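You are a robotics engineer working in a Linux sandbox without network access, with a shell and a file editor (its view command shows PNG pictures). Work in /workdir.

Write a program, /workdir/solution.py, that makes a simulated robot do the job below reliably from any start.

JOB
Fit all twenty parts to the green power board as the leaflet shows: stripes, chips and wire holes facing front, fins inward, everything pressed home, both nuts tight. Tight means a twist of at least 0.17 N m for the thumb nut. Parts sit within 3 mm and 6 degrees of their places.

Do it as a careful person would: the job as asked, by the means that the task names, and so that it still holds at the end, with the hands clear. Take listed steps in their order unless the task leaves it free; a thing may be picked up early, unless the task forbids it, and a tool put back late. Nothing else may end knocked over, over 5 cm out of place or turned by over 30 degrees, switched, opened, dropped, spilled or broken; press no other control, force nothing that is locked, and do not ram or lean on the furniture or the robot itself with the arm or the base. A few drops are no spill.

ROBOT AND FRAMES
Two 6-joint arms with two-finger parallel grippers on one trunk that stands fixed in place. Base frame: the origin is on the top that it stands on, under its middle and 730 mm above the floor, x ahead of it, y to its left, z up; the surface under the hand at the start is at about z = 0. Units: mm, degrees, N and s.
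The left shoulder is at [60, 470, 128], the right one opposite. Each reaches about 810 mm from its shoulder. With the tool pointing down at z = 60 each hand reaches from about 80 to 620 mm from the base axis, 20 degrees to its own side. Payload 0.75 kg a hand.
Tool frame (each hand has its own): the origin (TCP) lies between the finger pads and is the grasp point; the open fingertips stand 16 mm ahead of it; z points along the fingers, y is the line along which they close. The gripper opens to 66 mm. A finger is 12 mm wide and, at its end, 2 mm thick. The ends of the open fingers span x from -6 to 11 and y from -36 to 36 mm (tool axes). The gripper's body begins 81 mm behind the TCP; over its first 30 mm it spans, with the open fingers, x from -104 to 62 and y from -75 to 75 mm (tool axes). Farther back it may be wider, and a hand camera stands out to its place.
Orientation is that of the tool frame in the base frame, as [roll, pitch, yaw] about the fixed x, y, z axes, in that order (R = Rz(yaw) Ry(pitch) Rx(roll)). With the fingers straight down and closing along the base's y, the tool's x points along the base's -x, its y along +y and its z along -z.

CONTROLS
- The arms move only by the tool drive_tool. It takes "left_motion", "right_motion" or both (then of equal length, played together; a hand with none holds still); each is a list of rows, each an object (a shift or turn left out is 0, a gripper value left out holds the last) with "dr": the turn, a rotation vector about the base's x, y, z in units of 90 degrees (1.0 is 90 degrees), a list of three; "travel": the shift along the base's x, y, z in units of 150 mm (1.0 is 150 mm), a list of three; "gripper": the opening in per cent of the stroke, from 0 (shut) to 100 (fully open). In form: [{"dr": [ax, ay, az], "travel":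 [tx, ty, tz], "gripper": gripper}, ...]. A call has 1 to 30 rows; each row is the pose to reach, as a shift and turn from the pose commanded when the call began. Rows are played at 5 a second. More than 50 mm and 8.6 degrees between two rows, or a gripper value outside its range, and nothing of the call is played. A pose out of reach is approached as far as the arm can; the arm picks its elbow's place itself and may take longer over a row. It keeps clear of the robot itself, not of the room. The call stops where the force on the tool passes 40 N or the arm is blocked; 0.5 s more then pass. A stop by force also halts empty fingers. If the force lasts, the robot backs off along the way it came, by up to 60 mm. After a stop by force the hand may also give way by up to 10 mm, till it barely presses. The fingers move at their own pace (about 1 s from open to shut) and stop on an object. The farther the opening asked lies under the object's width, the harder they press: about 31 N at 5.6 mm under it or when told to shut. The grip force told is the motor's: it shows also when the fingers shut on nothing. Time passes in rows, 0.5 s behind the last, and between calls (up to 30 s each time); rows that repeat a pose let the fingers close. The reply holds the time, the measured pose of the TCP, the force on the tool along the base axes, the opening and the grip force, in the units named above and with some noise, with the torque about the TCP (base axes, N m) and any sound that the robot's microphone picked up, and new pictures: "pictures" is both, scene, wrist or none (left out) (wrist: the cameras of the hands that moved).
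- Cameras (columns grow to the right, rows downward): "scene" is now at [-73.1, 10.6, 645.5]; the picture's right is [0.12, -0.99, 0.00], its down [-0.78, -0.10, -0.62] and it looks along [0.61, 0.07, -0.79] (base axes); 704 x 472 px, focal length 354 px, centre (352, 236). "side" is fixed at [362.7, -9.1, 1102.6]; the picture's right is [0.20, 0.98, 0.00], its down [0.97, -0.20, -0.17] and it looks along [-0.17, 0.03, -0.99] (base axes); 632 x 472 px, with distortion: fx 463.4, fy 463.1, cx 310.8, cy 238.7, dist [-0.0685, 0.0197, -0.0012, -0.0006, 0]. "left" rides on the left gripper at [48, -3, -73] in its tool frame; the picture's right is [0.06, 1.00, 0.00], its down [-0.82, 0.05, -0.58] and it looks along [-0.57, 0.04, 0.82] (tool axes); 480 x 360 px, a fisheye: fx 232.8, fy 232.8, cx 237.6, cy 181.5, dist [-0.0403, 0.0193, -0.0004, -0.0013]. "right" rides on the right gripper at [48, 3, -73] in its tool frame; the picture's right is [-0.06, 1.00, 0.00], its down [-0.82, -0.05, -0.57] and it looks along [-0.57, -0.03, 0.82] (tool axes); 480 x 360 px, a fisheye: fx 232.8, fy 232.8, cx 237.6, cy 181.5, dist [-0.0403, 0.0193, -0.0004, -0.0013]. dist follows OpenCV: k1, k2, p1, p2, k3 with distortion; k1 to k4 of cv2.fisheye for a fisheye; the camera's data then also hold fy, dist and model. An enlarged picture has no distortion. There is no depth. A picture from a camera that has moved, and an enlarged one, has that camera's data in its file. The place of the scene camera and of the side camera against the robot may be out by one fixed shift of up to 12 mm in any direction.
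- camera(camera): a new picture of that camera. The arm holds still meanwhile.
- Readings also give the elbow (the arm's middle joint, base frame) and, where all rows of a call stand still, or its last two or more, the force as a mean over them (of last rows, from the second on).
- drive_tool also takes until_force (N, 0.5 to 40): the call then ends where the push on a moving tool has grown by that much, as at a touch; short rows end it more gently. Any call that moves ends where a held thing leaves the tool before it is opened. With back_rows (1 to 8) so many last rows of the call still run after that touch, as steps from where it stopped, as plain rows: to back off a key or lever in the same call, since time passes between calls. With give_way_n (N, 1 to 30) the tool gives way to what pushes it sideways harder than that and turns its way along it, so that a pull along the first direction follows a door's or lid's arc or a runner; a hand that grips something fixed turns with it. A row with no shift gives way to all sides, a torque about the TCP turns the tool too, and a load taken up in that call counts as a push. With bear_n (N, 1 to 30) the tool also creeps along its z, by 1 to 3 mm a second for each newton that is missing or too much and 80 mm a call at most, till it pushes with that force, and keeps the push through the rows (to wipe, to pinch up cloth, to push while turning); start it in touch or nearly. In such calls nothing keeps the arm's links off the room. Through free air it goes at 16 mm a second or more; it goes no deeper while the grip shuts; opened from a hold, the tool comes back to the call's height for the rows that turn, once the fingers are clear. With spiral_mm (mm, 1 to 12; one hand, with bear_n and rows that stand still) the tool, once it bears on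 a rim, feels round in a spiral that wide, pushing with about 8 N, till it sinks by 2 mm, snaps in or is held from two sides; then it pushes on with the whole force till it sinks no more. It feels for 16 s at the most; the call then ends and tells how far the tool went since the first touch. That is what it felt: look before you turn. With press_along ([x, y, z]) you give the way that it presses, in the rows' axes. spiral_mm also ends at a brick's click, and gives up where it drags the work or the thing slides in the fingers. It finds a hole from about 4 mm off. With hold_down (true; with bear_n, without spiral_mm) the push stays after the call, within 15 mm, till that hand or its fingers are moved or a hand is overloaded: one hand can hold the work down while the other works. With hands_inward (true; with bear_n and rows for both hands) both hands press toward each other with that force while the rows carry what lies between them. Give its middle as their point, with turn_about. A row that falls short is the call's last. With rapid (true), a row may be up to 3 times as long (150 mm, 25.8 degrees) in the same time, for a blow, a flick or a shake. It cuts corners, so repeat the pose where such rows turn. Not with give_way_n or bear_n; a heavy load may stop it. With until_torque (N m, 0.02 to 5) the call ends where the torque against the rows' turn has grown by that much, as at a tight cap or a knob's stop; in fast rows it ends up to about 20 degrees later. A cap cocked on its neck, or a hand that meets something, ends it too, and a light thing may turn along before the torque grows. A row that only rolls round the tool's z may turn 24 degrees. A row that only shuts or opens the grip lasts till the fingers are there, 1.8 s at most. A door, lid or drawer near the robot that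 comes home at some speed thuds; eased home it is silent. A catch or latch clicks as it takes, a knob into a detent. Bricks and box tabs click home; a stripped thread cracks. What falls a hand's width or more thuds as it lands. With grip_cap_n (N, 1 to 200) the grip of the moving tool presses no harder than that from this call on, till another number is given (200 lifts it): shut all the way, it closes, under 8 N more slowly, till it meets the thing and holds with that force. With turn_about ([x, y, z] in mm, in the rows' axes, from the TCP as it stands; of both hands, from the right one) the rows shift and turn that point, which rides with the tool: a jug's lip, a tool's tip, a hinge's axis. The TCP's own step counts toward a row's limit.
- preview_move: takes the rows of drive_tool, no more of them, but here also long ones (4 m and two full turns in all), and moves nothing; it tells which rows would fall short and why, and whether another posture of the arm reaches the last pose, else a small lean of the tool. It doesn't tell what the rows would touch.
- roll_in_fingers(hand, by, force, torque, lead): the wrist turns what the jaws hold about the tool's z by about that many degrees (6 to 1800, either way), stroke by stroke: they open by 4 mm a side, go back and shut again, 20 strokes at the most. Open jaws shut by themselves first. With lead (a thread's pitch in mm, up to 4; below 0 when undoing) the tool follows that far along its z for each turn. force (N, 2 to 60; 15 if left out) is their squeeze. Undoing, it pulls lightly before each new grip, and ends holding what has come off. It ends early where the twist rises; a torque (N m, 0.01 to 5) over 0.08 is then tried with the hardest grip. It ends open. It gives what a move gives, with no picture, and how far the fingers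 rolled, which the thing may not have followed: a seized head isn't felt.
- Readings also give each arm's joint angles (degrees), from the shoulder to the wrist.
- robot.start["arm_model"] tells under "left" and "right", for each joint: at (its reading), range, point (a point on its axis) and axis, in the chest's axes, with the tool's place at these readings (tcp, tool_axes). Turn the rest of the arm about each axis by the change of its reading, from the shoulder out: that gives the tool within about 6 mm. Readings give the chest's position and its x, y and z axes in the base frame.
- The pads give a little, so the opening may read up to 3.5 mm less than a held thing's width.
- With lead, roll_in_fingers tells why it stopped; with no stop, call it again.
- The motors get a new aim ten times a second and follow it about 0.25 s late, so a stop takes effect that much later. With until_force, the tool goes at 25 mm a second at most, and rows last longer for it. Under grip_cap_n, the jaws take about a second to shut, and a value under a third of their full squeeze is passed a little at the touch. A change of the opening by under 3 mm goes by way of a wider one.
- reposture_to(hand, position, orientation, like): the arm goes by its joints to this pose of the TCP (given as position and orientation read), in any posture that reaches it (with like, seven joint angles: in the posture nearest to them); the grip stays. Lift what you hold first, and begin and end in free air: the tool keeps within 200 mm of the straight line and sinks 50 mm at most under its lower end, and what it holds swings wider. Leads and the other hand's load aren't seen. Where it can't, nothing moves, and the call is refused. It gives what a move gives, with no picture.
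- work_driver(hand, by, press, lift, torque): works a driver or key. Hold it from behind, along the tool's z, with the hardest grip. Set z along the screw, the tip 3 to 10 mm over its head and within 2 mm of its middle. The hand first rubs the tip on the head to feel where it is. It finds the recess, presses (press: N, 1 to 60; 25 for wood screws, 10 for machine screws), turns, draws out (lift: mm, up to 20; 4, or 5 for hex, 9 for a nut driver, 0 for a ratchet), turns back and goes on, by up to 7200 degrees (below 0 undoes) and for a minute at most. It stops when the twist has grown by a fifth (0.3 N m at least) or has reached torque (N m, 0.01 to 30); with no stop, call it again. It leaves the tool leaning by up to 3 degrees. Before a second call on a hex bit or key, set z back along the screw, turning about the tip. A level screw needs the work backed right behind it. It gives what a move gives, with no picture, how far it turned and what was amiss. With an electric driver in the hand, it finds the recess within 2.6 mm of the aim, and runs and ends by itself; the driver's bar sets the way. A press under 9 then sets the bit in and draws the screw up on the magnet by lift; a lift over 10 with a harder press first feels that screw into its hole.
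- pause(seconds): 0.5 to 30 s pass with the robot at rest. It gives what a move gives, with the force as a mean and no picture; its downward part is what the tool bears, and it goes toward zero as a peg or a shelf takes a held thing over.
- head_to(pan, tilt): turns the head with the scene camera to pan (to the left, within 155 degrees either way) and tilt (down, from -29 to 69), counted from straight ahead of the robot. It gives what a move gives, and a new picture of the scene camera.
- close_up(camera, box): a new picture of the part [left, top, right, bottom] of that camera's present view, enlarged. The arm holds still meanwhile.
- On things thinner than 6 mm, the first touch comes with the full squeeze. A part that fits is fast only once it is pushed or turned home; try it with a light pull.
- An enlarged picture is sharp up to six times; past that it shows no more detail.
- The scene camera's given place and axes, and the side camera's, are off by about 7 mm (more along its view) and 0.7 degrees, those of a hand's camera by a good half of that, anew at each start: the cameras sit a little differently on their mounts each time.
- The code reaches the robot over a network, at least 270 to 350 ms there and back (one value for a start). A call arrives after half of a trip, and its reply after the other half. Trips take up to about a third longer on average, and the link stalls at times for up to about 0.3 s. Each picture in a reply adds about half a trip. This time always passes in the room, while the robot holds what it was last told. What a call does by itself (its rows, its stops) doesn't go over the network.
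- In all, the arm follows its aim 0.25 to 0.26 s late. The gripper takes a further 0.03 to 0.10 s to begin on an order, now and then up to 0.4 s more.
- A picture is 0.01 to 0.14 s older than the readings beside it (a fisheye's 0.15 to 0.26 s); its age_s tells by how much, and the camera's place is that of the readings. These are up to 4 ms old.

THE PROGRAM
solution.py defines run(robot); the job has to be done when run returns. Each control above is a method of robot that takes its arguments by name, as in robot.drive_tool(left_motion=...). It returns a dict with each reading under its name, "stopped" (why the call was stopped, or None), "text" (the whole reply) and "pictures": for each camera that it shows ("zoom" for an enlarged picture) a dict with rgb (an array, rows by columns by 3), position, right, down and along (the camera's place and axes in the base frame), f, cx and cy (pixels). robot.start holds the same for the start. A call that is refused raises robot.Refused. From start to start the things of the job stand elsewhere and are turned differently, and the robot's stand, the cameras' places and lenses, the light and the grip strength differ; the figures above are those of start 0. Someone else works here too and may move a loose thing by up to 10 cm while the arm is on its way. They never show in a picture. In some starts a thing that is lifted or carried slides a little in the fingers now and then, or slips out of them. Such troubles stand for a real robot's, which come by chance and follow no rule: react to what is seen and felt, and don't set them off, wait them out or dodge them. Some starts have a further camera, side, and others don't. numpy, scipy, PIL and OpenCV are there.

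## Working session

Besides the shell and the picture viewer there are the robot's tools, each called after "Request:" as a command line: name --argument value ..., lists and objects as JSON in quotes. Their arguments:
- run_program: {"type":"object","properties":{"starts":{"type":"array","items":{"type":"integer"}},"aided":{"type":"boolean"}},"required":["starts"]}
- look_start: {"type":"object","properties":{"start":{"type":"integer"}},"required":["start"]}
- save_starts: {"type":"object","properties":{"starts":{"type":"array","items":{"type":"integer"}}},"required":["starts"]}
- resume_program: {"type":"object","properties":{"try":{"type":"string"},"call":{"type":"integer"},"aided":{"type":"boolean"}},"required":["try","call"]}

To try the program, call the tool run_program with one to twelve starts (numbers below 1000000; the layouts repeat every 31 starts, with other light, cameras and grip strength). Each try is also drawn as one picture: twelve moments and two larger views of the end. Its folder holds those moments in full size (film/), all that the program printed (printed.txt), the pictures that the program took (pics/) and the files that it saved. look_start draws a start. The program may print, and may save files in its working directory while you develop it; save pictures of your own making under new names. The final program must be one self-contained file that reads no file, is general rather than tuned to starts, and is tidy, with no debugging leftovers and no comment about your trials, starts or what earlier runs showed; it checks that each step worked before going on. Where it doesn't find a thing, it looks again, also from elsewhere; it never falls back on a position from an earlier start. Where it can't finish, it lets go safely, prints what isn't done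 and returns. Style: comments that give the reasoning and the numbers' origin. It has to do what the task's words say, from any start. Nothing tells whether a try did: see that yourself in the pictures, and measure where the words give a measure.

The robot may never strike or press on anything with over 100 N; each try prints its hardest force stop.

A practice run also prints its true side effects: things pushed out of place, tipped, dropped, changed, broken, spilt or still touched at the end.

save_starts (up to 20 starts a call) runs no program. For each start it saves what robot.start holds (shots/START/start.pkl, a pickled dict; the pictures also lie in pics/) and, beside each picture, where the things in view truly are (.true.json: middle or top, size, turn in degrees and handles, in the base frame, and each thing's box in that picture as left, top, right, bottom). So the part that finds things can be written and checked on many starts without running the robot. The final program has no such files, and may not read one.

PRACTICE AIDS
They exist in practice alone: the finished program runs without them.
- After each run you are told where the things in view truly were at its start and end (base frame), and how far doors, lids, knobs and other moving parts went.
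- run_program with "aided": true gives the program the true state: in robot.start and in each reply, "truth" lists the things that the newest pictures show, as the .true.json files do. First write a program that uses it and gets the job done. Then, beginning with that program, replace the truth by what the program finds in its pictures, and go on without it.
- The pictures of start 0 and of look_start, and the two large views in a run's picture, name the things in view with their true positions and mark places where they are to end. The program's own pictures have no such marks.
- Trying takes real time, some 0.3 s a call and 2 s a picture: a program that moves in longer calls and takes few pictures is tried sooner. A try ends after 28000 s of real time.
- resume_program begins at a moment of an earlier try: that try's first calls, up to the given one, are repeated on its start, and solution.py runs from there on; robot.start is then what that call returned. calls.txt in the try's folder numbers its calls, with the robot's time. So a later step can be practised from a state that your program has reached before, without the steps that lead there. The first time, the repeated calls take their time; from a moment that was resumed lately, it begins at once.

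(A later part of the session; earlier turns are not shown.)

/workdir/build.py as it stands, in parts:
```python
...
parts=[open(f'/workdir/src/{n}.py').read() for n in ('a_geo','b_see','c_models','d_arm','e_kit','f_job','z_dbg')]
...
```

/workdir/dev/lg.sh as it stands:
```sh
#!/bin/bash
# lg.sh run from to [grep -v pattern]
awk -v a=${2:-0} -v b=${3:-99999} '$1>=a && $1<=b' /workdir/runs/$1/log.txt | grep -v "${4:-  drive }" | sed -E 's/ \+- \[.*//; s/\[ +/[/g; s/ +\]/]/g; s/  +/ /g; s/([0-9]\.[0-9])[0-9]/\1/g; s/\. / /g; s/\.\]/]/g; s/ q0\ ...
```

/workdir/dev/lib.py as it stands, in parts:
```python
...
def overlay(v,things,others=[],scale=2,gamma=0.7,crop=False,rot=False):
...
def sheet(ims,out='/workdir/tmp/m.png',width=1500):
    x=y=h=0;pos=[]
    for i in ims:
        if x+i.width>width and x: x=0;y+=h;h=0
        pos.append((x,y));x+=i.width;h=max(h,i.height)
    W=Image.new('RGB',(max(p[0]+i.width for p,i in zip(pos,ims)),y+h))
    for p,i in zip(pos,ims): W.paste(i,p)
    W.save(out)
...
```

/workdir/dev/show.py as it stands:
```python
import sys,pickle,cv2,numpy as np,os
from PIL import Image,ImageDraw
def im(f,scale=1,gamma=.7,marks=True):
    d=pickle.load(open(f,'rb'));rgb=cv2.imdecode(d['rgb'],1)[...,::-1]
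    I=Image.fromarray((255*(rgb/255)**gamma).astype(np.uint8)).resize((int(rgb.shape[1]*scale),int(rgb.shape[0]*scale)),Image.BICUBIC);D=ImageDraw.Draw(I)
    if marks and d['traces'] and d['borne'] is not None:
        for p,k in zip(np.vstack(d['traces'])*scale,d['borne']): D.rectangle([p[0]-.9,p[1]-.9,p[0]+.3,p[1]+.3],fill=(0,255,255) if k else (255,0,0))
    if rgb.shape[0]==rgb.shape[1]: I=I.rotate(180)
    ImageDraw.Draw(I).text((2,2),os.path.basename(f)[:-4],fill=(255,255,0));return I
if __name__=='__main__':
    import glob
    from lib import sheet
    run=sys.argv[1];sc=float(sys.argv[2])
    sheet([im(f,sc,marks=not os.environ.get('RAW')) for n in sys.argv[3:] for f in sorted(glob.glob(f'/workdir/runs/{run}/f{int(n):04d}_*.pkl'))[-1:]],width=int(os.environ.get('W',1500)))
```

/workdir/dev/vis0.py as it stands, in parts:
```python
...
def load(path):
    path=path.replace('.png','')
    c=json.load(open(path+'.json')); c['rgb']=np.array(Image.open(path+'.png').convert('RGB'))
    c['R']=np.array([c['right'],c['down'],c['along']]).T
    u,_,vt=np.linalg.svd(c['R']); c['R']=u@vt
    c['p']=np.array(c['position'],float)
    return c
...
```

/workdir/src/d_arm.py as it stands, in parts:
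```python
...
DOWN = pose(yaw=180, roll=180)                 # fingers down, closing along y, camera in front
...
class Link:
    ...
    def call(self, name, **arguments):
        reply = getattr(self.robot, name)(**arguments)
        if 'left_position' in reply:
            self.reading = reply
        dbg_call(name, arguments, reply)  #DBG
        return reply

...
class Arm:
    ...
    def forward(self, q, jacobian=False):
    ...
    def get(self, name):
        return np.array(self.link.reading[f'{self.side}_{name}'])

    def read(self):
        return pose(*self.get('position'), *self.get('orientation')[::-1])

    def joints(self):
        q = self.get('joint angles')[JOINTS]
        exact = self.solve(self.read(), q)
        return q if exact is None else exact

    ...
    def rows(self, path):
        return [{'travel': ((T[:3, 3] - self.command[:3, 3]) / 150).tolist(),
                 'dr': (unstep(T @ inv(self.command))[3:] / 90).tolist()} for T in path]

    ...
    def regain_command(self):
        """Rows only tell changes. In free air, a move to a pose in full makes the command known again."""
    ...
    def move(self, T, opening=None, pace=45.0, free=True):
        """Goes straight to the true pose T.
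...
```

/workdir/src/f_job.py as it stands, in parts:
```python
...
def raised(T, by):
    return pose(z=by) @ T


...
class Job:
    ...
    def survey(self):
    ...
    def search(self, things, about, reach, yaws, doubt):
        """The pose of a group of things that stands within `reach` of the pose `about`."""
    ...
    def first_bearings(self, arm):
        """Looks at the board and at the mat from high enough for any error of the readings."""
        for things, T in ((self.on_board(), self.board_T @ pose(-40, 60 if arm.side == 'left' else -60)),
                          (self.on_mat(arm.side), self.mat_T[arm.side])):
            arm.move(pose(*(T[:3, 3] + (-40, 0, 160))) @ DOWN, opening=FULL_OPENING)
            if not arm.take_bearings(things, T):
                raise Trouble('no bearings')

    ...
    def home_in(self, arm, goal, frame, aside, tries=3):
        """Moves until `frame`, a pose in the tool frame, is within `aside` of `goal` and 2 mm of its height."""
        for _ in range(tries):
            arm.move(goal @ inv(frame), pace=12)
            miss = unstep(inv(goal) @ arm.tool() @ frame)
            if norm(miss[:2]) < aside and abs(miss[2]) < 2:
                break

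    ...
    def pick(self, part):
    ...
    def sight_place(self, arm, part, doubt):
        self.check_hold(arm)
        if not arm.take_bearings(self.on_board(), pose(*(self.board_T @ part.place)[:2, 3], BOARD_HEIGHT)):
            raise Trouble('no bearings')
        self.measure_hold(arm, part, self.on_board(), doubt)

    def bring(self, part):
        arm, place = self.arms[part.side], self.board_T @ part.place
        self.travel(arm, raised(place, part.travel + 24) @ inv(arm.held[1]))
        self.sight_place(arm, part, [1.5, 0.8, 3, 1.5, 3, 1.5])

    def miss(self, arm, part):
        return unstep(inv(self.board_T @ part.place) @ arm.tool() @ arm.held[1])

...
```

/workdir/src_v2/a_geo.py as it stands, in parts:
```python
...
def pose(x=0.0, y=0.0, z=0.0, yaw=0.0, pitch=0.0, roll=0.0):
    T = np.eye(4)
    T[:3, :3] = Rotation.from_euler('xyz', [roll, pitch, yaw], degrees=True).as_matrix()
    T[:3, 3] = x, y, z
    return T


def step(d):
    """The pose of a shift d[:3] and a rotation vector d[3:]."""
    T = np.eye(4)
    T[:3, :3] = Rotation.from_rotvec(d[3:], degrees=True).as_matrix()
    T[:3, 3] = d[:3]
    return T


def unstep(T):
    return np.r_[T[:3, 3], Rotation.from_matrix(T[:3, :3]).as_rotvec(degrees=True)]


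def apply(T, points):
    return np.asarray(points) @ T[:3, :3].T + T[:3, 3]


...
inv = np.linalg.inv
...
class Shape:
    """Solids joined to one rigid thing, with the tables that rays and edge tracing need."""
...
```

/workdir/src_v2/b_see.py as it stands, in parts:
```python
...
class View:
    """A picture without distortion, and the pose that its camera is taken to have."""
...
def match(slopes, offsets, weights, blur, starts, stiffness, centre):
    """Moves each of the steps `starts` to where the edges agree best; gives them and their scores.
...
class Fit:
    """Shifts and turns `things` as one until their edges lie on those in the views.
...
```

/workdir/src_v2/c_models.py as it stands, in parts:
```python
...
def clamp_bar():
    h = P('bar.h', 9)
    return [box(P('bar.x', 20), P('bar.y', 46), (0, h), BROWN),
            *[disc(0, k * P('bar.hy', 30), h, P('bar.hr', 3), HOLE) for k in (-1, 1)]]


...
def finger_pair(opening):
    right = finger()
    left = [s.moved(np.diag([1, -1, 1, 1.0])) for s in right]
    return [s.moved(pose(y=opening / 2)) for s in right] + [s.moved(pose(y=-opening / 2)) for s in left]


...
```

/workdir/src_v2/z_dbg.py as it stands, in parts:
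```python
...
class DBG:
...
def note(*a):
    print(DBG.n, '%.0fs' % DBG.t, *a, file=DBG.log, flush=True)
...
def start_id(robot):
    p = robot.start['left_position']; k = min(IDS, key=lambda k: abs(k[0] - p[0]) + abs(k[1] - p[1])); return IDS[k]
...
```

View /workdir/tmp/m.png

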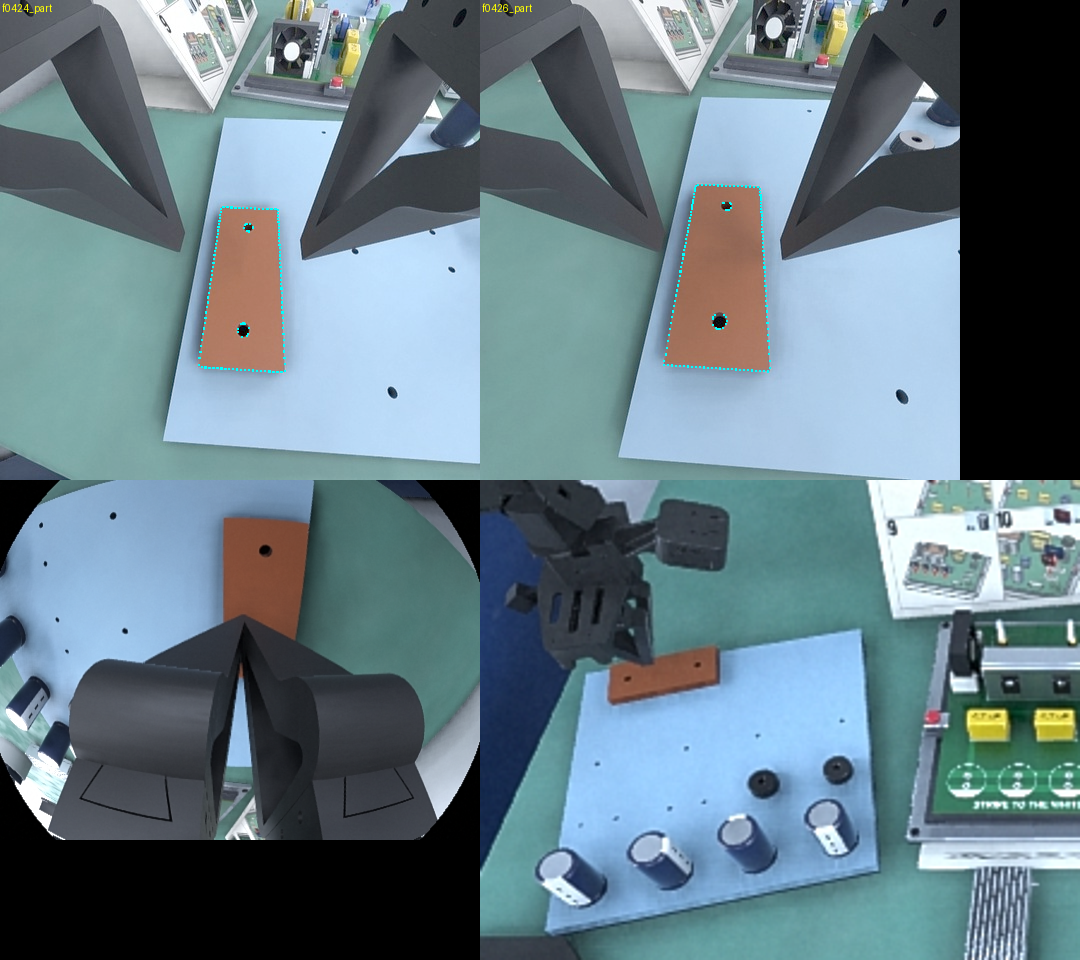

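```bash
cd /workdir; cat > dev/hold.py <<'EOF'
import sys,re,glob,os
import numpy as np
run=sys.argv[1]; rows={}
f=lambda x:np.array(re.search(r'\[([^\]]*)\]',x).group(1).split(),float)
for d in sorted(glob.glob(f'/workdir/runs/{run}_start*'),key=lambda s:int(s.split('start')[-1])):
    s=int(d.split('start')[-1]); name=''; st=0
    for l in open(d+'/log.txt'):
        m=re.search(r'GRIP (.*) \((.*)\)',l)
        if m: name=m.group(1); st=1; tag=re.sub(r'np\.float64','',m.group(2)); shut=None
        if '  shut ' in l: shut=f(l); o=float(l.split()[-1])
        if '  hold ' in l and st==1 and shut is not None: st=2; rows.setdefault(name,[]).append((s,f(l)-shut,o,tag))
for k,r in rows.items():
    A=np.array([x[1] for x in r]); print(f'{k:22s}','med',np.median(A,0).round(1),'z:',' '.join('%.1f'%v for v in A[:,2]),'| grips',set(x[3].split(', (')[0] for x in r))
EOF
python dev/hold.py 024 | sed -E 's/\[ +/[/g; s/ +\]/]/g; s/  +/ /g' | cut -c1-220
```

```text
relay med [-0.5 -0.1 1.7 0.1 -0.8 0.1] z: 6.1 0.7 0.1 3.5 -1.6 8.6 -1.5 2.2 7.7 1.7 0.7 | grips {'90, 0', '0, -8', '0, 0'}
small transformer med [-0.1 -0.1 -0.1 -0.1 0.4 -0.] z: -3.5 1.2 3.3 -1.5 1.7 -1.5 -0.2 -0.4 -0.1 -2.1 0.1 0.5 | grips {'0, 8', '0, 0', '0, 22'}
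right film capacitor med [-0.1 0. 0.6 0. 0.4 -0.1] z: 0.3 0.8 -0.6 0.2 5.0 1.0 1.5 -1.2 2.1 0.8 0.4 0.2 | grips {'0, 0'}
left film capacitor med [-1.3 0. -0. 0.1 0.1 0.1] z: -0.6 -3.6 -0.4 -0.2 0.8 0.2 0.5 5.3 0.2 -0.2 0.4 -1.5 | grips {'0, 0'}
terminal block med [-0.1 -0.1 -0.6 -0. 0.1 -0.1] z: -0.7 1.8 -0.4 2.4 1.6 -0.5 -1.3 -1.4 1.8 -3.1 -1.4 -1.4 | grips {'0, 0'}
fuse med [-0.7 -0.1 -1.1 -0. 0.2 -0.2] z: -1.4 1.3 -0.9 -0.2 -1.0 -1.3 3.0 -3.5 1.8 -3.0 -1.1 -4.1 | grips {'90, 0'}
ring choke med [-0.2 -0.1 -1.9 -0.3 0. -0.] z: 0.3 -2.9 0.7 -3.9 0.3 -5.0 -1.6 -1.9 -2.3 -2.3 -0.4 | grips {'90, 0', '90, 8'}
large transformer med [-1. -0. -0.2 -0.1 0.4 0.] z: -1.5 1.3 -0.4 -0.2 -0.4 -3.0 -1.9 0.0 0.2 3.5 0.3 | grips {'90, 0', '90, 22', '90, 8', '90, 15'}
fan med [-0.5 0. -1.9 0.2 0.1 -0.] z: 0.6 0.9 -3.5 -1.5 3.3 -3.2 -2.3 -3.0 -0.8 -2.4 -0.6 -4.2 | grips {'0, 0'}
rear heat sink med [0.7 -0.3 -1.7 1. 0.4 -0.1] z: 1.7 -1.3 -2.6 -0.8 -2.7 -1.7 -0.7 -1.6 -2.6 -1.9 -0.7 -3.2 | grips {'270, 0'}
front heat sink med [0. 0.2 -1.6 -0.6 0. 0.] z: -3.2 -3.2 -1.3 -1.5 -1.6 -1.7 -2.3 -0.6 -0.7 -1.9 4.4 -4.6 | grips {'90, 0'}
right thumb nut med [-0.3 0. -1.3 0.1 0.5 0.] z: -4.6 -1.8 -2.0 -0.6 -1.2 -1.9 -0.8 0.3 -2.2 -1.5 -1.2 -0.7 | grips {'315, 0'}
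left thumb nut med [-0.2 0. -1.1 0.1 0.2 0.] z: -0.8 -1.1 -2.3 -1.2 -2.9 -3.1 0.6 -0.4 -2.1 -0.5 -0.5 | grips {'315, 0'}
striped capacitor 1 med [0. -0.1 -1.3 -0.1 -0.5 0.1] z: -3.4 -0.9 -1.3 -0.5 -2.8 -1.4 0.4 -2.9 -1.5 -1.9 0.1 -0.4 | grips {'270, 0'}
striped capacitor 2 med [-0.2 -0. -1.6 0.1 -0.2 0.3] z: -0.2 -2.3 -0.7 -3.7 -1.4 1.5 -0.0 -2.8 -1.2 -1.9 -1.9 -2.2 | grips {'90, 0', '270, 0'}
striped capacitor 3 med [-0. -0.1 -0.9 0.3 -0.2 0.5] z: -1.1 -1.6 -1.9 -1.1 7.4 -0.9 -2.5 0.1 -0.9 -0.2 -0.5 -0.4 | grips {'270, 0'}
striped capacitor 4 med [0. -0.1 -0.5 0.2 -0.4 0.] z: -0.4 -0.7 0.0 0.2 2.6 0.9 -0.8 0.3 -0.7 -0.9 -2.6 -1.0 | grips {'30, -15', '60, -8', '300, -15', '240, 30', '270, -8', '300, -8', '270, 0'}
red card med [-0.1 -0. -0.5 0. -0.4 -0.] z: 0.5 -1.8 -4.1 -0.9 0.1 -0.5 0.3 -3.0 -0.6 0.4 2.5 -0.4 | grips {'90, 0', '270, 0'}
blue card med [0.3 -0. -1.2 0.5 0.7 -0.2] z: -1.2 0.1 -2.2 -4.7 -0.8 -0.7 -2.3 0.5 -4.1 -0.3 -1.3 | grips {'90, 0'}
clamp bar med [-0.5 0. -2.4 0.1 0.1 -0.] z: -2.0 -2.8 2.7 -3.5 -3.0 2.9 -0.6 -3.2 -2.4 -3.0 1.1 | grips {'270, 0'}
```

```bash
cd /workdir/dev; cat > an6.py <<'EOF'
from lib import *
import cv2,show
r='/workdir/runs/024_start0/'
st=pickle.load(open(sorted(glob.glob(r+'s*before11.state'))[0],'rb'))
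mount=st['arms']['left']['mount']; print(unstep(mount)); print(unstep(st['rest']['mat_T']['left']), unstep(st['parts'][11][0]))
ims=[]
for n in (424,426):
    d=pickle.load(open(r+f'f{n:04d}_part.pkl','rb')); rgb=cv2.imdecode(d['rgb'],1)[...,::-1].copy()
    v=View(dict(rgb=rgb,f=d['f'],cx=d['centre'][0],cy=d['centre'][1]),d['T']); v.pic={'rgb':rgb}; v.name=str(n)
    tool=d['T']@inv(mount); print(n,apply(tool,[(2.5,-27,16),(2.5,27,16)]))
    ims.append(overlay(v,[(Shape(finger_pair(54.3)),tool),(Shape(clamp_bar()),st['parts'][11][0])],scale=1.5))
sheet(ims)
EOF
python an6.py; grep -h "mount" ../runs/024_start*/log.txt | sed -E 's/ \+-.*//' | cut -c1-100 | head -24
```

```text
[ 47.45  -3.64 -79.03 -27.94 -26.3   83.91]
[315.99 349.96  14.     0.     0.    13.02] [395.34 419.63  14.     0.     0.    13.02]
424 [[370.75 411.32  48.36]
 [423.44 423.16  48.13]]
426 [[369.02 412.11  25.81]
 [421.7  423.98  25.84]]
2 2s   fit mount q0.92 140 [ 0.23 -2.92  5.05 -0.2   0.16 -0.29] 
4 7s   fit mount q0.98 161 [ 1.53  0.7  -3.22 -0.24  0.09 -0.22] 
575 860s    drive l 15 {'until_torque': 0.15} [406.1, 43.9, 100.9] F [-4.0, 1.1, -1.5] o 20.4 31.2 s
578 864s    drive l 11 {'until_torque': 0.15} [396.7, 46.2, 99.9] F [-6.1, 5.6, 0.0] o 0.0 24.1 stop
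588 878s    drive l 15 {'until_torque': 0.15} [410.7, 40.5, 100.4] F [1.1, -0.2, -3.2] o 20.0 30.8 s
739 1110s    drive l 15 {'until_torque': 0.15} [409.6, 106.4, 99.9] F [0.0, 1.0, -0.5] o 20.4 30.9 s
2 2s   fit mount q0.97 158 [ 4.04 -2.81 -3.09 -0.14  0.07 -0.04] 
4 4s   fit mount q0.96 137 [-0.33 -2.    7.5  -0.1   0.06  0.41] 
527 877s    drive l 15 {'until_torque': 0.15} [405.3, 100.4, 102.1] F [-1.5, 1.7, 0.6] o 20.7 32.4 s
619 1046s    drive l 15 {'until_torque': 0.15} [406.9, 160.6, 100.1] F [-1.4, 1.7, -1.5] o 21.4 32.9
626 1056s    drive l 11 {'until_torque': 0.15} [408.8, 159.5, 100.5] F [-0.9, 1.7, 1.6] o 20.4 32.5 
2 1s   fit mount q0.98 145 [ 0.98  0.09  4.32 -0.13 -0.04  0.02] 
4 4s   fit mount q0.98 151 [-0.75  3.14  2.39 -0.15 -0.01 -0.52] 
505 779s    drive l 15 {'until_torque': 0.15} [407.7, 103.4, 97.3] F [0.4, -1.0, 0.7] o 21.2 32.9 st
606 954s    drive l 15 {'until_torque': 0.15} [407.4, 162.9, 99.2] F [-0.5, 0.3, 0.1] o 20.9 32.6 st
2 3s   fit mount q1.00 177 [ 0.79 -1.23 -9.62 -0.13 -0.05 -0.2 ] 
4 5s   fit mount q1.00 145 [ 0.78 -1.82  3.28 -0.09  0.02  0.22] 
534 824s    drive l 15 {'until_torque': 0.15} [359.0, 47.8, 97.5] F [-1.1, 1.4, 0.1] o 21.1 28.0 sto
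620 979s    drive l 15 {'until_torque': 0.15} [359.0, 107.8, 98.2] F [-0.1, -0.8, 0.1] o 21.8 27.8 s
630 995s    drive l 15 {'until_torque': 0.15} [359.4, 108.2, 99.0] F [2.4, -1.5, 2.5] o 20.5 27.7 st
2 3s   fit mount q0.96 137 [ 0.26 -4.9   6.44 -0.18 -0.06 -0.08] 
4 5s   fit mount q0.99 155 [-0.56 -1.42 -0.93 -0.18  0.04  0.12] 
510 813s    drive l 15 {'until_torque': 0.15} [357.2, 48.4, 98.3] F [0.9, -0.7, -1.5] o 20.2 33.5 st
596 971s    drive l 15 {'until_torque': 0.15} [356.5, 108.0, 98.0] F [2.5, -1.9, 0.4] o 20.5 31.9 st
```

View /workdir/tmp/m.png

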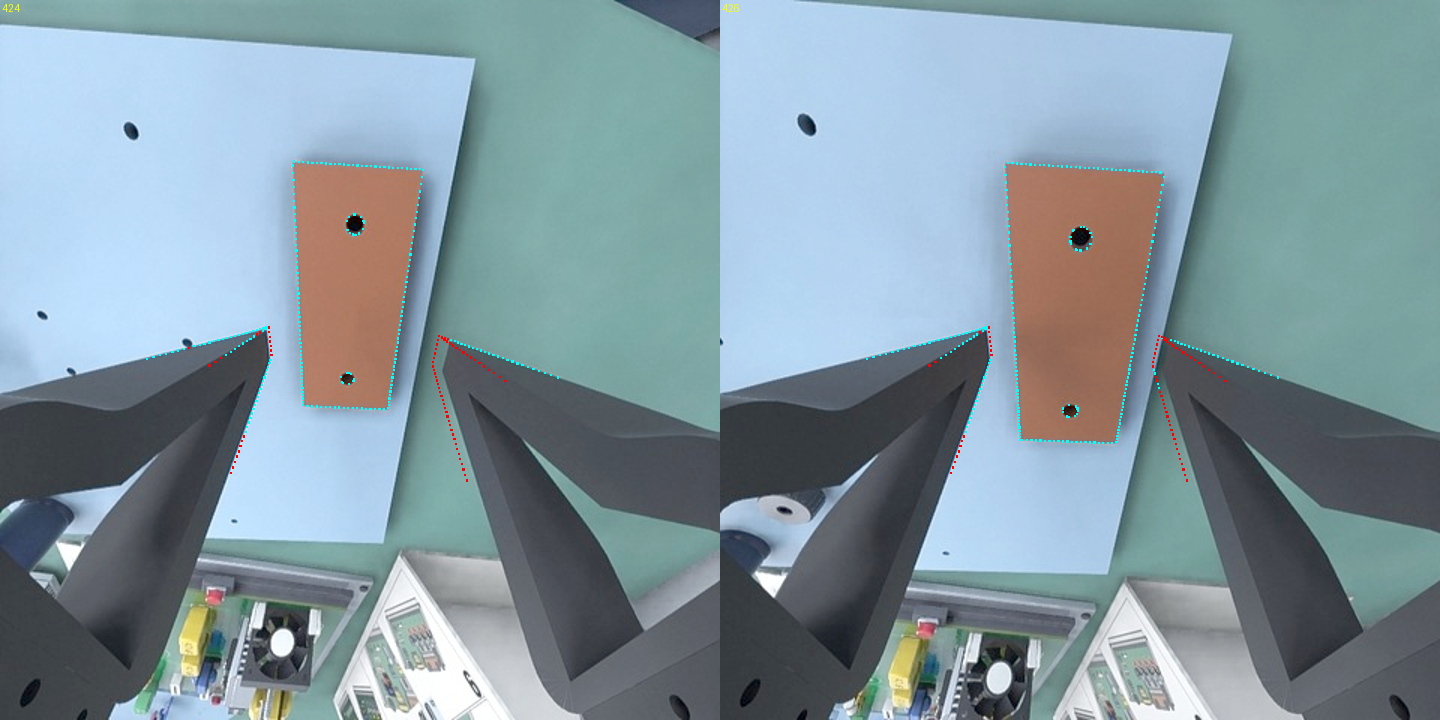

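```bash
cd /workdir/dev; cat > an7.py <<'EOF'
from lib import *
import cv2,re
def load(f):
    d=pickle.load(open(f,'rb')); rgb=cv2.imdecode(d['rgb'],1)[...,::-1].copy()
    v=View(dict(rgb=rgb,f=d['f'],cx=d['centre'][0],cy=d['centre'][1]),d['T']); v.pic={'rgb':rgb}; v.name=f[-20:]; return v
for s in sys.argv[1:]:
    r=f'/workdir/runs/024_start{s}/'
    st=pickle.load(open(sorted(glob.glob(r+'s*before11.state'))[0],'rb'))
    out={'l':[],'r':[]}; side=o=g=None; last={'l':-99,'r':-99}
    for l in open(r+'log.txt'):
        m=re.match(r'(\d+) \d+s +drive (\w) .* o ([\d.]+) ([\d.]+)',l)
        if m: side,o,g=m.group(2),float(m.group(3)),float(m.group(4))
        m=re.match(r'(\d+) \d+s +fit (bearings|mount)',l)
        if m and g<1 and abs(o-last[side])>2 and len(out[side])<9:
            last[side]=o
            v=load(r+f'f{int(m.group(1)):04d}_{m.group(2)}.pkl'); mount=st['arms']['left' if side=='l' else 'right']['mount']; v.T=mount
            fit=Fit([v],[(Shape(finger_pair(o)),np.eye(4))],[],mount,[3,3,5,.01,.01,.01])
            out[side].append('%.1f:%.1f,%.1f,%.1f(%d)'%(o,*fit.step[:3],fit.quality*10))
    for k in 'lr': print(s,k,' '.join(out[k]))
EOF
python an7.py 0 1 3 4
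```

```text
0 l 40.0:0.0,0.0,-0.1(9) 66.0:0.9,2.6,-7.5(7) 46.0:0.9,2.3,-7.4(8) 39.9:1.0,2.4,-7.4(7) 45.9:0.9,2.2,-7.1(9) 39.9:1.0,2.3,-7.3(7) 28.9:1.0,2.1,-7.0(9) 22.9:1.0,2.3,-7.7(8) 38.0:1.0,2.1,-6.9(9)
0 r 40.0:-0.0,0.0,-0.0(9) 66.0:0.1,0.0,0.1(9) 43.9:0.0,0.1,-0.4(10) 38.0:0.0,-0.1,0.4(9) 41.0:0.0,-0.0,0.2(9) 34.8:-0.0,0.1,-0.3(9) 38.0:0.0,0.0,0.2(10) 31.9:0.0,0.0,0.0(9) 23.9:0.0,0.1,-0.2(9)
1 l 40.1:-0.0,-0.0,0.0(9) 66.0:0.0,0.2,-0.3(9) 45.9:0.0,0.2,-0.7(10) 39.8:0.0,0.1,-0.3(8) 45.9:0.0,0.1,-0.2(9) 39.8:0.0,0.1,-0.3(9) 28.9:-0.0,0.1,-0.3(8) 22.8:-0.0,0.2,-0.9(9) 37.7:-0.0,0.3,-0.9(9)
1 r 40.1:-0.0,-0.0,0.0(9) 66.0:0.0,0.2,-0.3(9) 43.9:0.0,0.2,-0.7(10) 37.7:0.0,0.2,-0.7(9) 40.8:0.0,0.2,-0.5(10) 34.7:0.0,0.2,-0.8(9) 37.7:0.0,0.2,-0.9(10) 32.0:0.0,0.0,0.1(9) 23.8:0.0,0.2,-0.6(9)
3 l 39.9:-0.0,-0.0,0.0(9) 66.1:0.0,0.0,0.5(9) 46.0:0.0,0.0,0.3(10) 39.9:0.0,-0.0,0.4(9) 46.0:0.0,-0.1,0.6(9) 39.9:-0.0,-0.1,0.3(9) 28.9:0.0,0.0,0.0(9) 22.8:0.0,0.2,-0.6(9) 38.0:0.0,-0.1,0.5(10)
3 r 39.9:-0.0,-0.0,0.0(9) 66.1:0.1,-0.0,0.6(9) 44.1:0.0,-0.0,0.5(10) 38.0:0.0,-0.1,0.5(9) 41.0:0.0,-0.0,0.4(9) 35.0:0.0,-0.1,0.6(9) 37.6:0.0,0.1,-0.1(10) 31.9:0.0,-0.0,0.1(9) 23.9:0.0,0.1,-0.2(9)
4 l 40.0:0.0,0.0,-0.0(9) 65.9:0.0,0.2,-0.3(9) 46.1:0.0,0.0,0.1(9) 39.8:-0.0,0.0,-0.1(9) 45.8:0.0,0.1,-0.1(10) 39.9:-0.0,0.0,0.1(8) 28.8:0.0,0.2,-0.6(9) 37.7:0.0,0.1,-0.3(9) 32.3:-0.0,0.1,-0.4(9)
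4 r 40.0:-0.0,-0.0,0.0(9) 65.9:0.1,0.1,-0.1(9) 44.0:0.0,0.1,-0.3(10) 37.8:0.0,0.1,-0.2(8) 40.7:0.0,0.2,-0.7(10) 34.9:0.0,-0.1,0.3(9) 38.4:0.0,0.2,-0.4(10) 31.8:-0.0,0.2,-0.7(7) 23.8:0.0,0.2,-0.9(9)
```

```bash
cd /workdir; W=150 dev/lg.sh 024_start1 630 775 "moved\|  drive \|repos\|fit bear" | cut -c1-110 | awk 'NR>6' | head -70
```

```text
640 1077s fit part q.9 138 [-0.0 -0.0 0.0 -0.1 0.0 -0.0] 
644 1083s shut [0.7 -0 0.1 0 -0.0 0] width 30 28.6
650 1092s fit part q.8 397 [0.1 0.0 -0.4 -0.9 -0.6 -0.3] 
650 1092s hold [-0.5 0.0 -0.6 -0.9 -0.6 -0.3]
653 1095s fit part q.8 392 [0 -0.0 0.0 0.0 0.0 -0.1] 
653 1095s hold [-0.5 0.0 -0.6 -0.8 -0.5 -0.4]
655 1099s sink [0.3 0.0 4.4 -0.1 -0.0 -0.1] [1 -2.7 8.4]
656 1101s sink [0.3 0.0 3.2 -0.2 -0.0 0.0] [1.3 1.4 9.9]
657 1102s sink [0.3 0.0 3.1 -0.2 -0.0 0.0] [-0.7 2.3 9.6]
658 1104s pressed 15 [0.1 1.1 0.3 -0.0 -0.2 -0.1] [3.7 -7.9 10.9] snap
660 1106s fit part q.8 383 [0.0 -0.0 -0.1 0.1 -1.2 0.2] 
660 1106s hold [-0.5 -0.0 -0.8 -0.7 -1.8 -0.2]
660 1106s SEATED [0.1 0.7 0.6 -1.3 -0.1 -0.3] snap
663 1110s fit part q.9 114 [0.3 0.1 0.9 -1.2 -0.5 -0.4] 
663 1110s RESULT striped capacitor 1 q.9 [0.3 0.1 0.9 -1.2 -0.5 -0.4]
665 1110s GRIP striped capacitor 2 (90, 0, np.float64(19.0), 96)
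669 1119s fit part q.8 98 [0.0 -0.0 0.0 -0.0 -0.0 0.1] 
671 1122s fit part q.8 139 [-0.0 0.0 0.0 0.1 0.0 -0] 
673 1125s shut [-0.0 -0 1.5 0 0.1 0] width 30 28.6
680 1139s fit part q.6 398 [-0.0 0.0 0.8 -0.0 -0.4 -0.6] 
680 1139s hold [-0.0 0.0 -0.7 -0.0 -0.6 -0.6]
683 1142s fit part q.7 403 [-0.0 0.0 0.0 -0.0 -0.0 0.0] 
683 1142s hold [-0.0 0.0 -0.6 -0.1 -0.6 -0.6]
685 1146s sink [0.2 -0.0 5.5 -0.1 -0.1 0.2] [0.5 -0.1 10.4]
686 1147s sink [0.4 0.0 3.8 -0.4 -0.0 0.5] [0.6 -1 13.6]
687 1149s sink [0.4 -0.0 3.7 -0.4 0 0.6] [-3.6 5.5 11.4]
688 1151s pressed 15 [0.6 0.6 3.4 -0.3 -0.1 1.0] [1.3 -4.5 10.5] 
689 1153s pressed 22.5 [0.3 4.4 2.1 0.4 -0.5 1.4] [2 -4.3 18.8] 
690 1155s pressed 30 [0.0 10.3 -0.7 1.3 -0.7 1.5] [3.9 -8.2 25.8] 
692 1158s fit part q.3 430 [0.5 -0.0 -1.4 -1.6 6.6 0.2] 
692 1158s hold [0.4 0.0 -2.0 -1.8 6.0 -0.3]
692 1158s SEATED [-0.5 7.2 1.3 -5.3 0.8 1.8] 
695 1162s fit part q.3 97 [0.2 -0.3 0.2 0.1 -2.0 0.0] 
695 1162s RESULT striped capacitor 2 q.3 [0.2 -0.3 0.2 0.1 -2.0 0.0]
696 1162s GRIP striped capacitor 3 (270, 0, np.float64(15.6), 104)
700 1171s fit part q.8 103 [-0.0 0.1 0.1 0.0 0.0 -0.3] 
702 1174s fit part q.8 141 [-0.0 0.0 0.1 -0.0 -0.0 -0.3] 
704 1177s shut [0.8 0 0.3 0 -0.2 -0] width 30 28.6
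710 1188s fit part q.8 380 [-1.0 -0.1 -0.7 0.9 -13.3 2.1] 
710 1188s hold [-1.7 -0.1 -1.2 0.9 -13.1 2.1]
714 1192s fit part q.1 348 [0.7 1.1 1.7 -0.9 0.1 -0.1] 
714 1192s hold [-1.0 0.9 0.4 -0.0 -12.9 2.1]
718 1199s sink [-0.1 0.7 3.3 -0.0 0.1 0.1] [-0.9 1.4 3.7]
719 1201s sink [0.8 0.9 0.2 0.0 0.0 0.1] [-1.5 4.4 4.9]
720 1202s sink [0.9 0.9 0.2 0.1 -0.1 0.2] [1 2.6 7.3]
721 1204s pressed 15 [0.8 0.7 -0.0 -0.0 -0.1 0.2] [0.8 0.6 15.6] 
722 1205s pressed 22.5 [1.0 0.7 -0.2 -0.3 -0.4 0.1] [0.8 0.1 22.1] 
723 1207s pressed 30 [0.9 0.4 -0.8 -1 -0.7 -0.0] [1.2 -0.4 29.7] 
725 1210s fit part q.1 354 [0.3 0.1 -0.2 -0.2 1.3 -0.4] 
725 1210s hold [-0.6 1.1 0.2 -0.3 -11.5 1.6]
725 1210s SEATED [1.3 1.4 0.5 0.4 -1.3 0.4] 
728 1214s fit part q.3 81 [0.7 0.4 -1.2 -0.8 2.2 0.6] 
728 1214s RESULT striped capacitor 3 q.3 [0.7 0.4 -1.2 -0.8 2.2 0.6]
738 1214s GRIP striped capacitor 4 (60, -8, np.float64(15.2), 115)
743 1230s fit part q.9 91 [-0.0 -0.0 -0 -0.0 0.0 0.2] 
745 1233s fit part q.8 121 [-0.0 -0.0 -0.0 -0.0 0.0 0.0] 
747 1236s shut [0.1 0 0.4 -0 0.0 -0] width 30 28.6
753 1246s fit part q.8 333 [-0.0 0.0 0.1 -0.2 0.1 -0.0] 
753 1246s hold [-0.2 0.0 -0.2 -0.2 0.0 -0.0]
758 1252s fit part q.1 321 [-0.7 -0.3 -0.3 0.0 0.9 -0.5] 
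758 1252s hold [-0.9 -0.2 -0.6 -0.1 0.9 -0.5]
763 1260s sink [-7.5 -1.6 -3.2 0.4 0.8 -1.1] [2.8 7.9 8.9]
764 1262s sink [-8.8 -3.0 -3.5 0.4 0.7 -1.9] [-0.6 10.3 4.5]
765 1265s pressed 15 [-14.4 -5.3 -6.9 0.5 0.9 -2.9] [3.4 2.6 16.0] 
766 1267s pressed 22.5 [-23.1 -2.0 -17.3 1.7 1.8 -4.2] [4.4 -0.7 13.6] 
767 1270s pressed 30 [-24.9 -1.7 -20.7 2 1.2 -5.5] [7.4 -0.1 31.2] 
769 1272s fit part q.1 284 [0.0 -0.5 -0.3 -0.4 -1.6 0.0] 
769 1272s hold [-0.9 -0.8 -0.9 -0.6 -0.6 -0.5]
769 1272s SEATED [-31.4 -6.8 -20.2 3.1 1.1 -6.5] 
772 1276s fit part q.2 51 [-0.7 -1.1 -3.8 2.5 0.5 0.2] 
```

```bash
cd /workdir/dev; RAW=1 python show.py 024_start1 0.62 680 683 692 695 710 714 725 728 753 758 769 772; W=200 ./lg.sh 024_start1 710 715 "moved\|fit\|hold"; W=200 ./lg.sh 024_start1 753 759 "moved\|fit\|hold"
```

```text
711 1191s drive l 5 [281.0, 138.4, 75.4] F [-4.5, 5.7, -1.8] o 28.6 32.7 
712 1192s drive l 2 [282.3, 136.2, 78.8] F [-3.6, 6.2, -2.1] o 28.6 33.3 
715 1195s drive l 2 [280.3, 135.7, 72.2] F [0.8, 0.9, 3.2] o 28.6 32.8 
754 1249s drive l 4 [294.5, 187.0, 93.7] F [2.2, 5.1, 19.4] o 28.6 33.5 
755 1250s drive l 3 [294.4, 186.9, 93.3] F [-0.2, 6.9, 18.5] o 28.6 32.8 
756 1252s drive l 3 [293.8, 188.8, 87.8] F [0.7, 8.6, 14.7] o 28.6 32.8 
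759 1255s drive l 3 [294.0, 191.3, 78.9] F [5.8, 9.4, 16.1] o 28.9 32.6 
```

View /workdir/tmp/m.png

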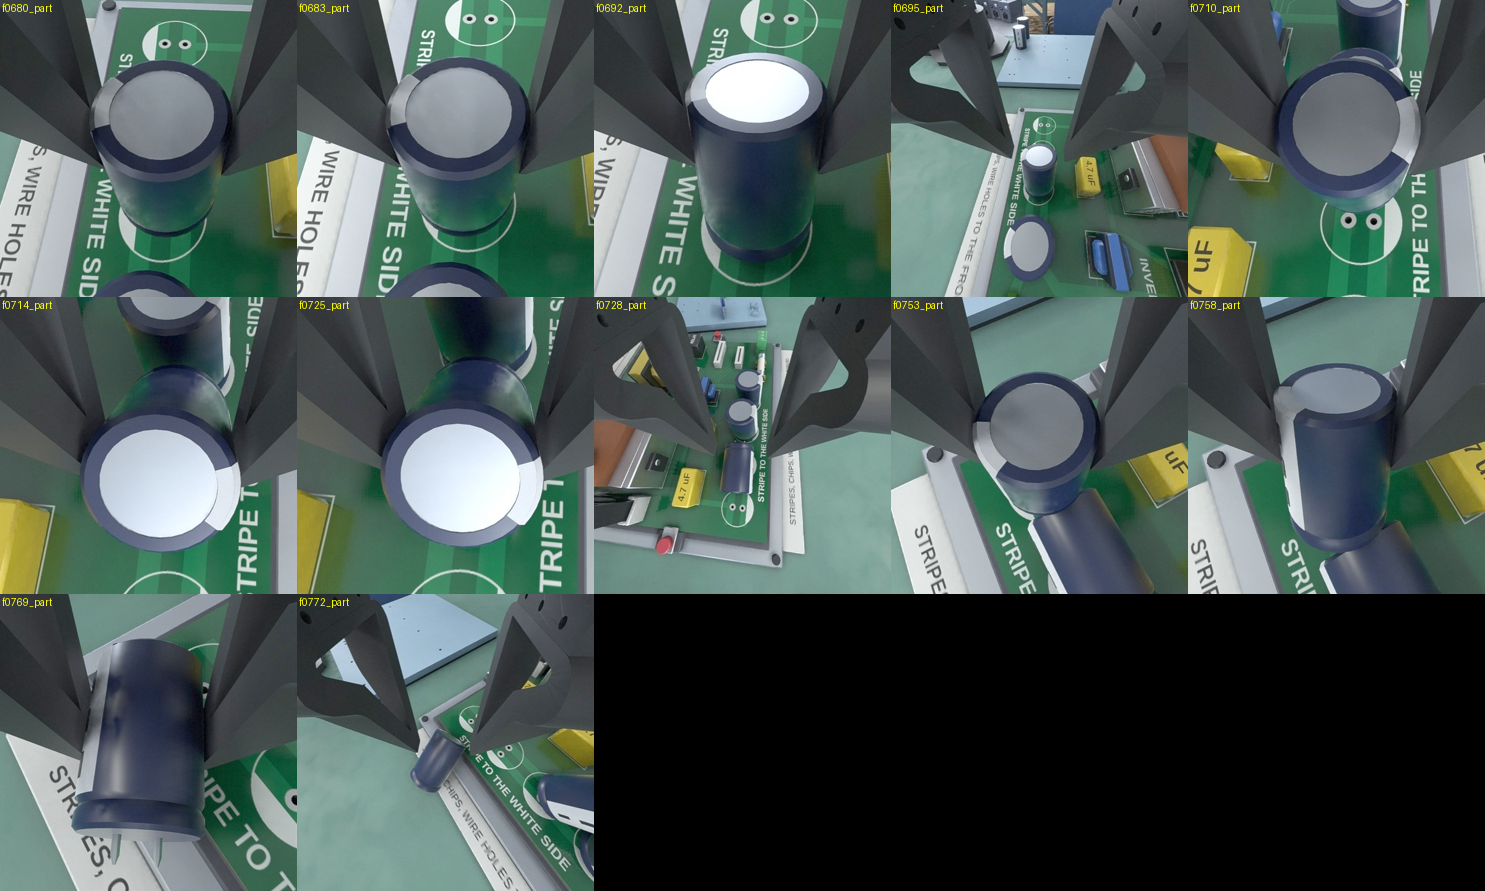

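```bash
cd /workdir; cp -r src src_v3; cat > exp/e13.py <<'EOF'
def run(robot):
    sid = start_id(robot)
    job = Job(robot); job.survey()
    part = job.parts[2]; arm = job.arms[part.side]; place = job.board_T @ part.place
    job.first_bearings(arm); job.pick(part); job.bring(part)
    job.home_in(arm, raised(place, part.travel + 8), arm.held[1], 2)
    job.sight_place(arm, part, [0.7, 0.5, 1.5, 1, 1.5, 1])
    off = pose(1.5, 1.5) if sid % 4 != 3 else pose()
    job.home_in(arm, raised(place, part.travel + 4) @ off, arm.held[1], 0.8, 4)
    def say(tag): note('X', tag, job.miss(arm, part)[:3], 'F', arm.get('force'))
    def raw(dz, n=1, **kw):
        rows = [{'travel': [0, 0, dz * (k + 1) / n / 150]} for k in range(n)]
        if 'gripper' in kw: rows[0]['gripper'] = kw.pop('gripper')
        return job.link.call('drive_tool', left_motion=rows, **kw)
    say('above')
    if sid % 2 == 0 or sid % 4 == 3:
        arm.move(raised(place, 0) @ off @ inv(arm.held[1]), pace=5, free=False); say('down')
    note('X trail', unstep(inv(arm.read() @ DOWN) @ arm.command @ DOWN)[:3], 'neutral', unstep(inv(arm.read() @ DOWN) @ arm.forward(arm.joints() - arm.sag) @ DOWN)[:3])
    r = raw(0, 3, bear_n=10, spiral_mm=3, press_along=[0, 0, -1]); say('spiral ' + str(r['stopped'])[:20])
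    if sid in (0, 1, 2, 5):
        raw(0, 3); say('still')
        raw(0, 3, gripper=70); say('open')
        for k in range(8): raw(4); say(f'up{4*k+4}')
        for k in range(8): raw(-4); say(f'at{28-4*k}')
    else:
        t0 = DBG.t; arm.regain_command(); say('repos %.1f' % (DBG.t - t0))
        raw(0, 3, gripper=70); say('open')
        for k in range(8): raw(4); say(f'up{4*k+4}')
        for k in range(8): raw(-4); say(f'at{28-4*k}')
EOF
python build.py exp/e13.py
```

```text
(no output)
```

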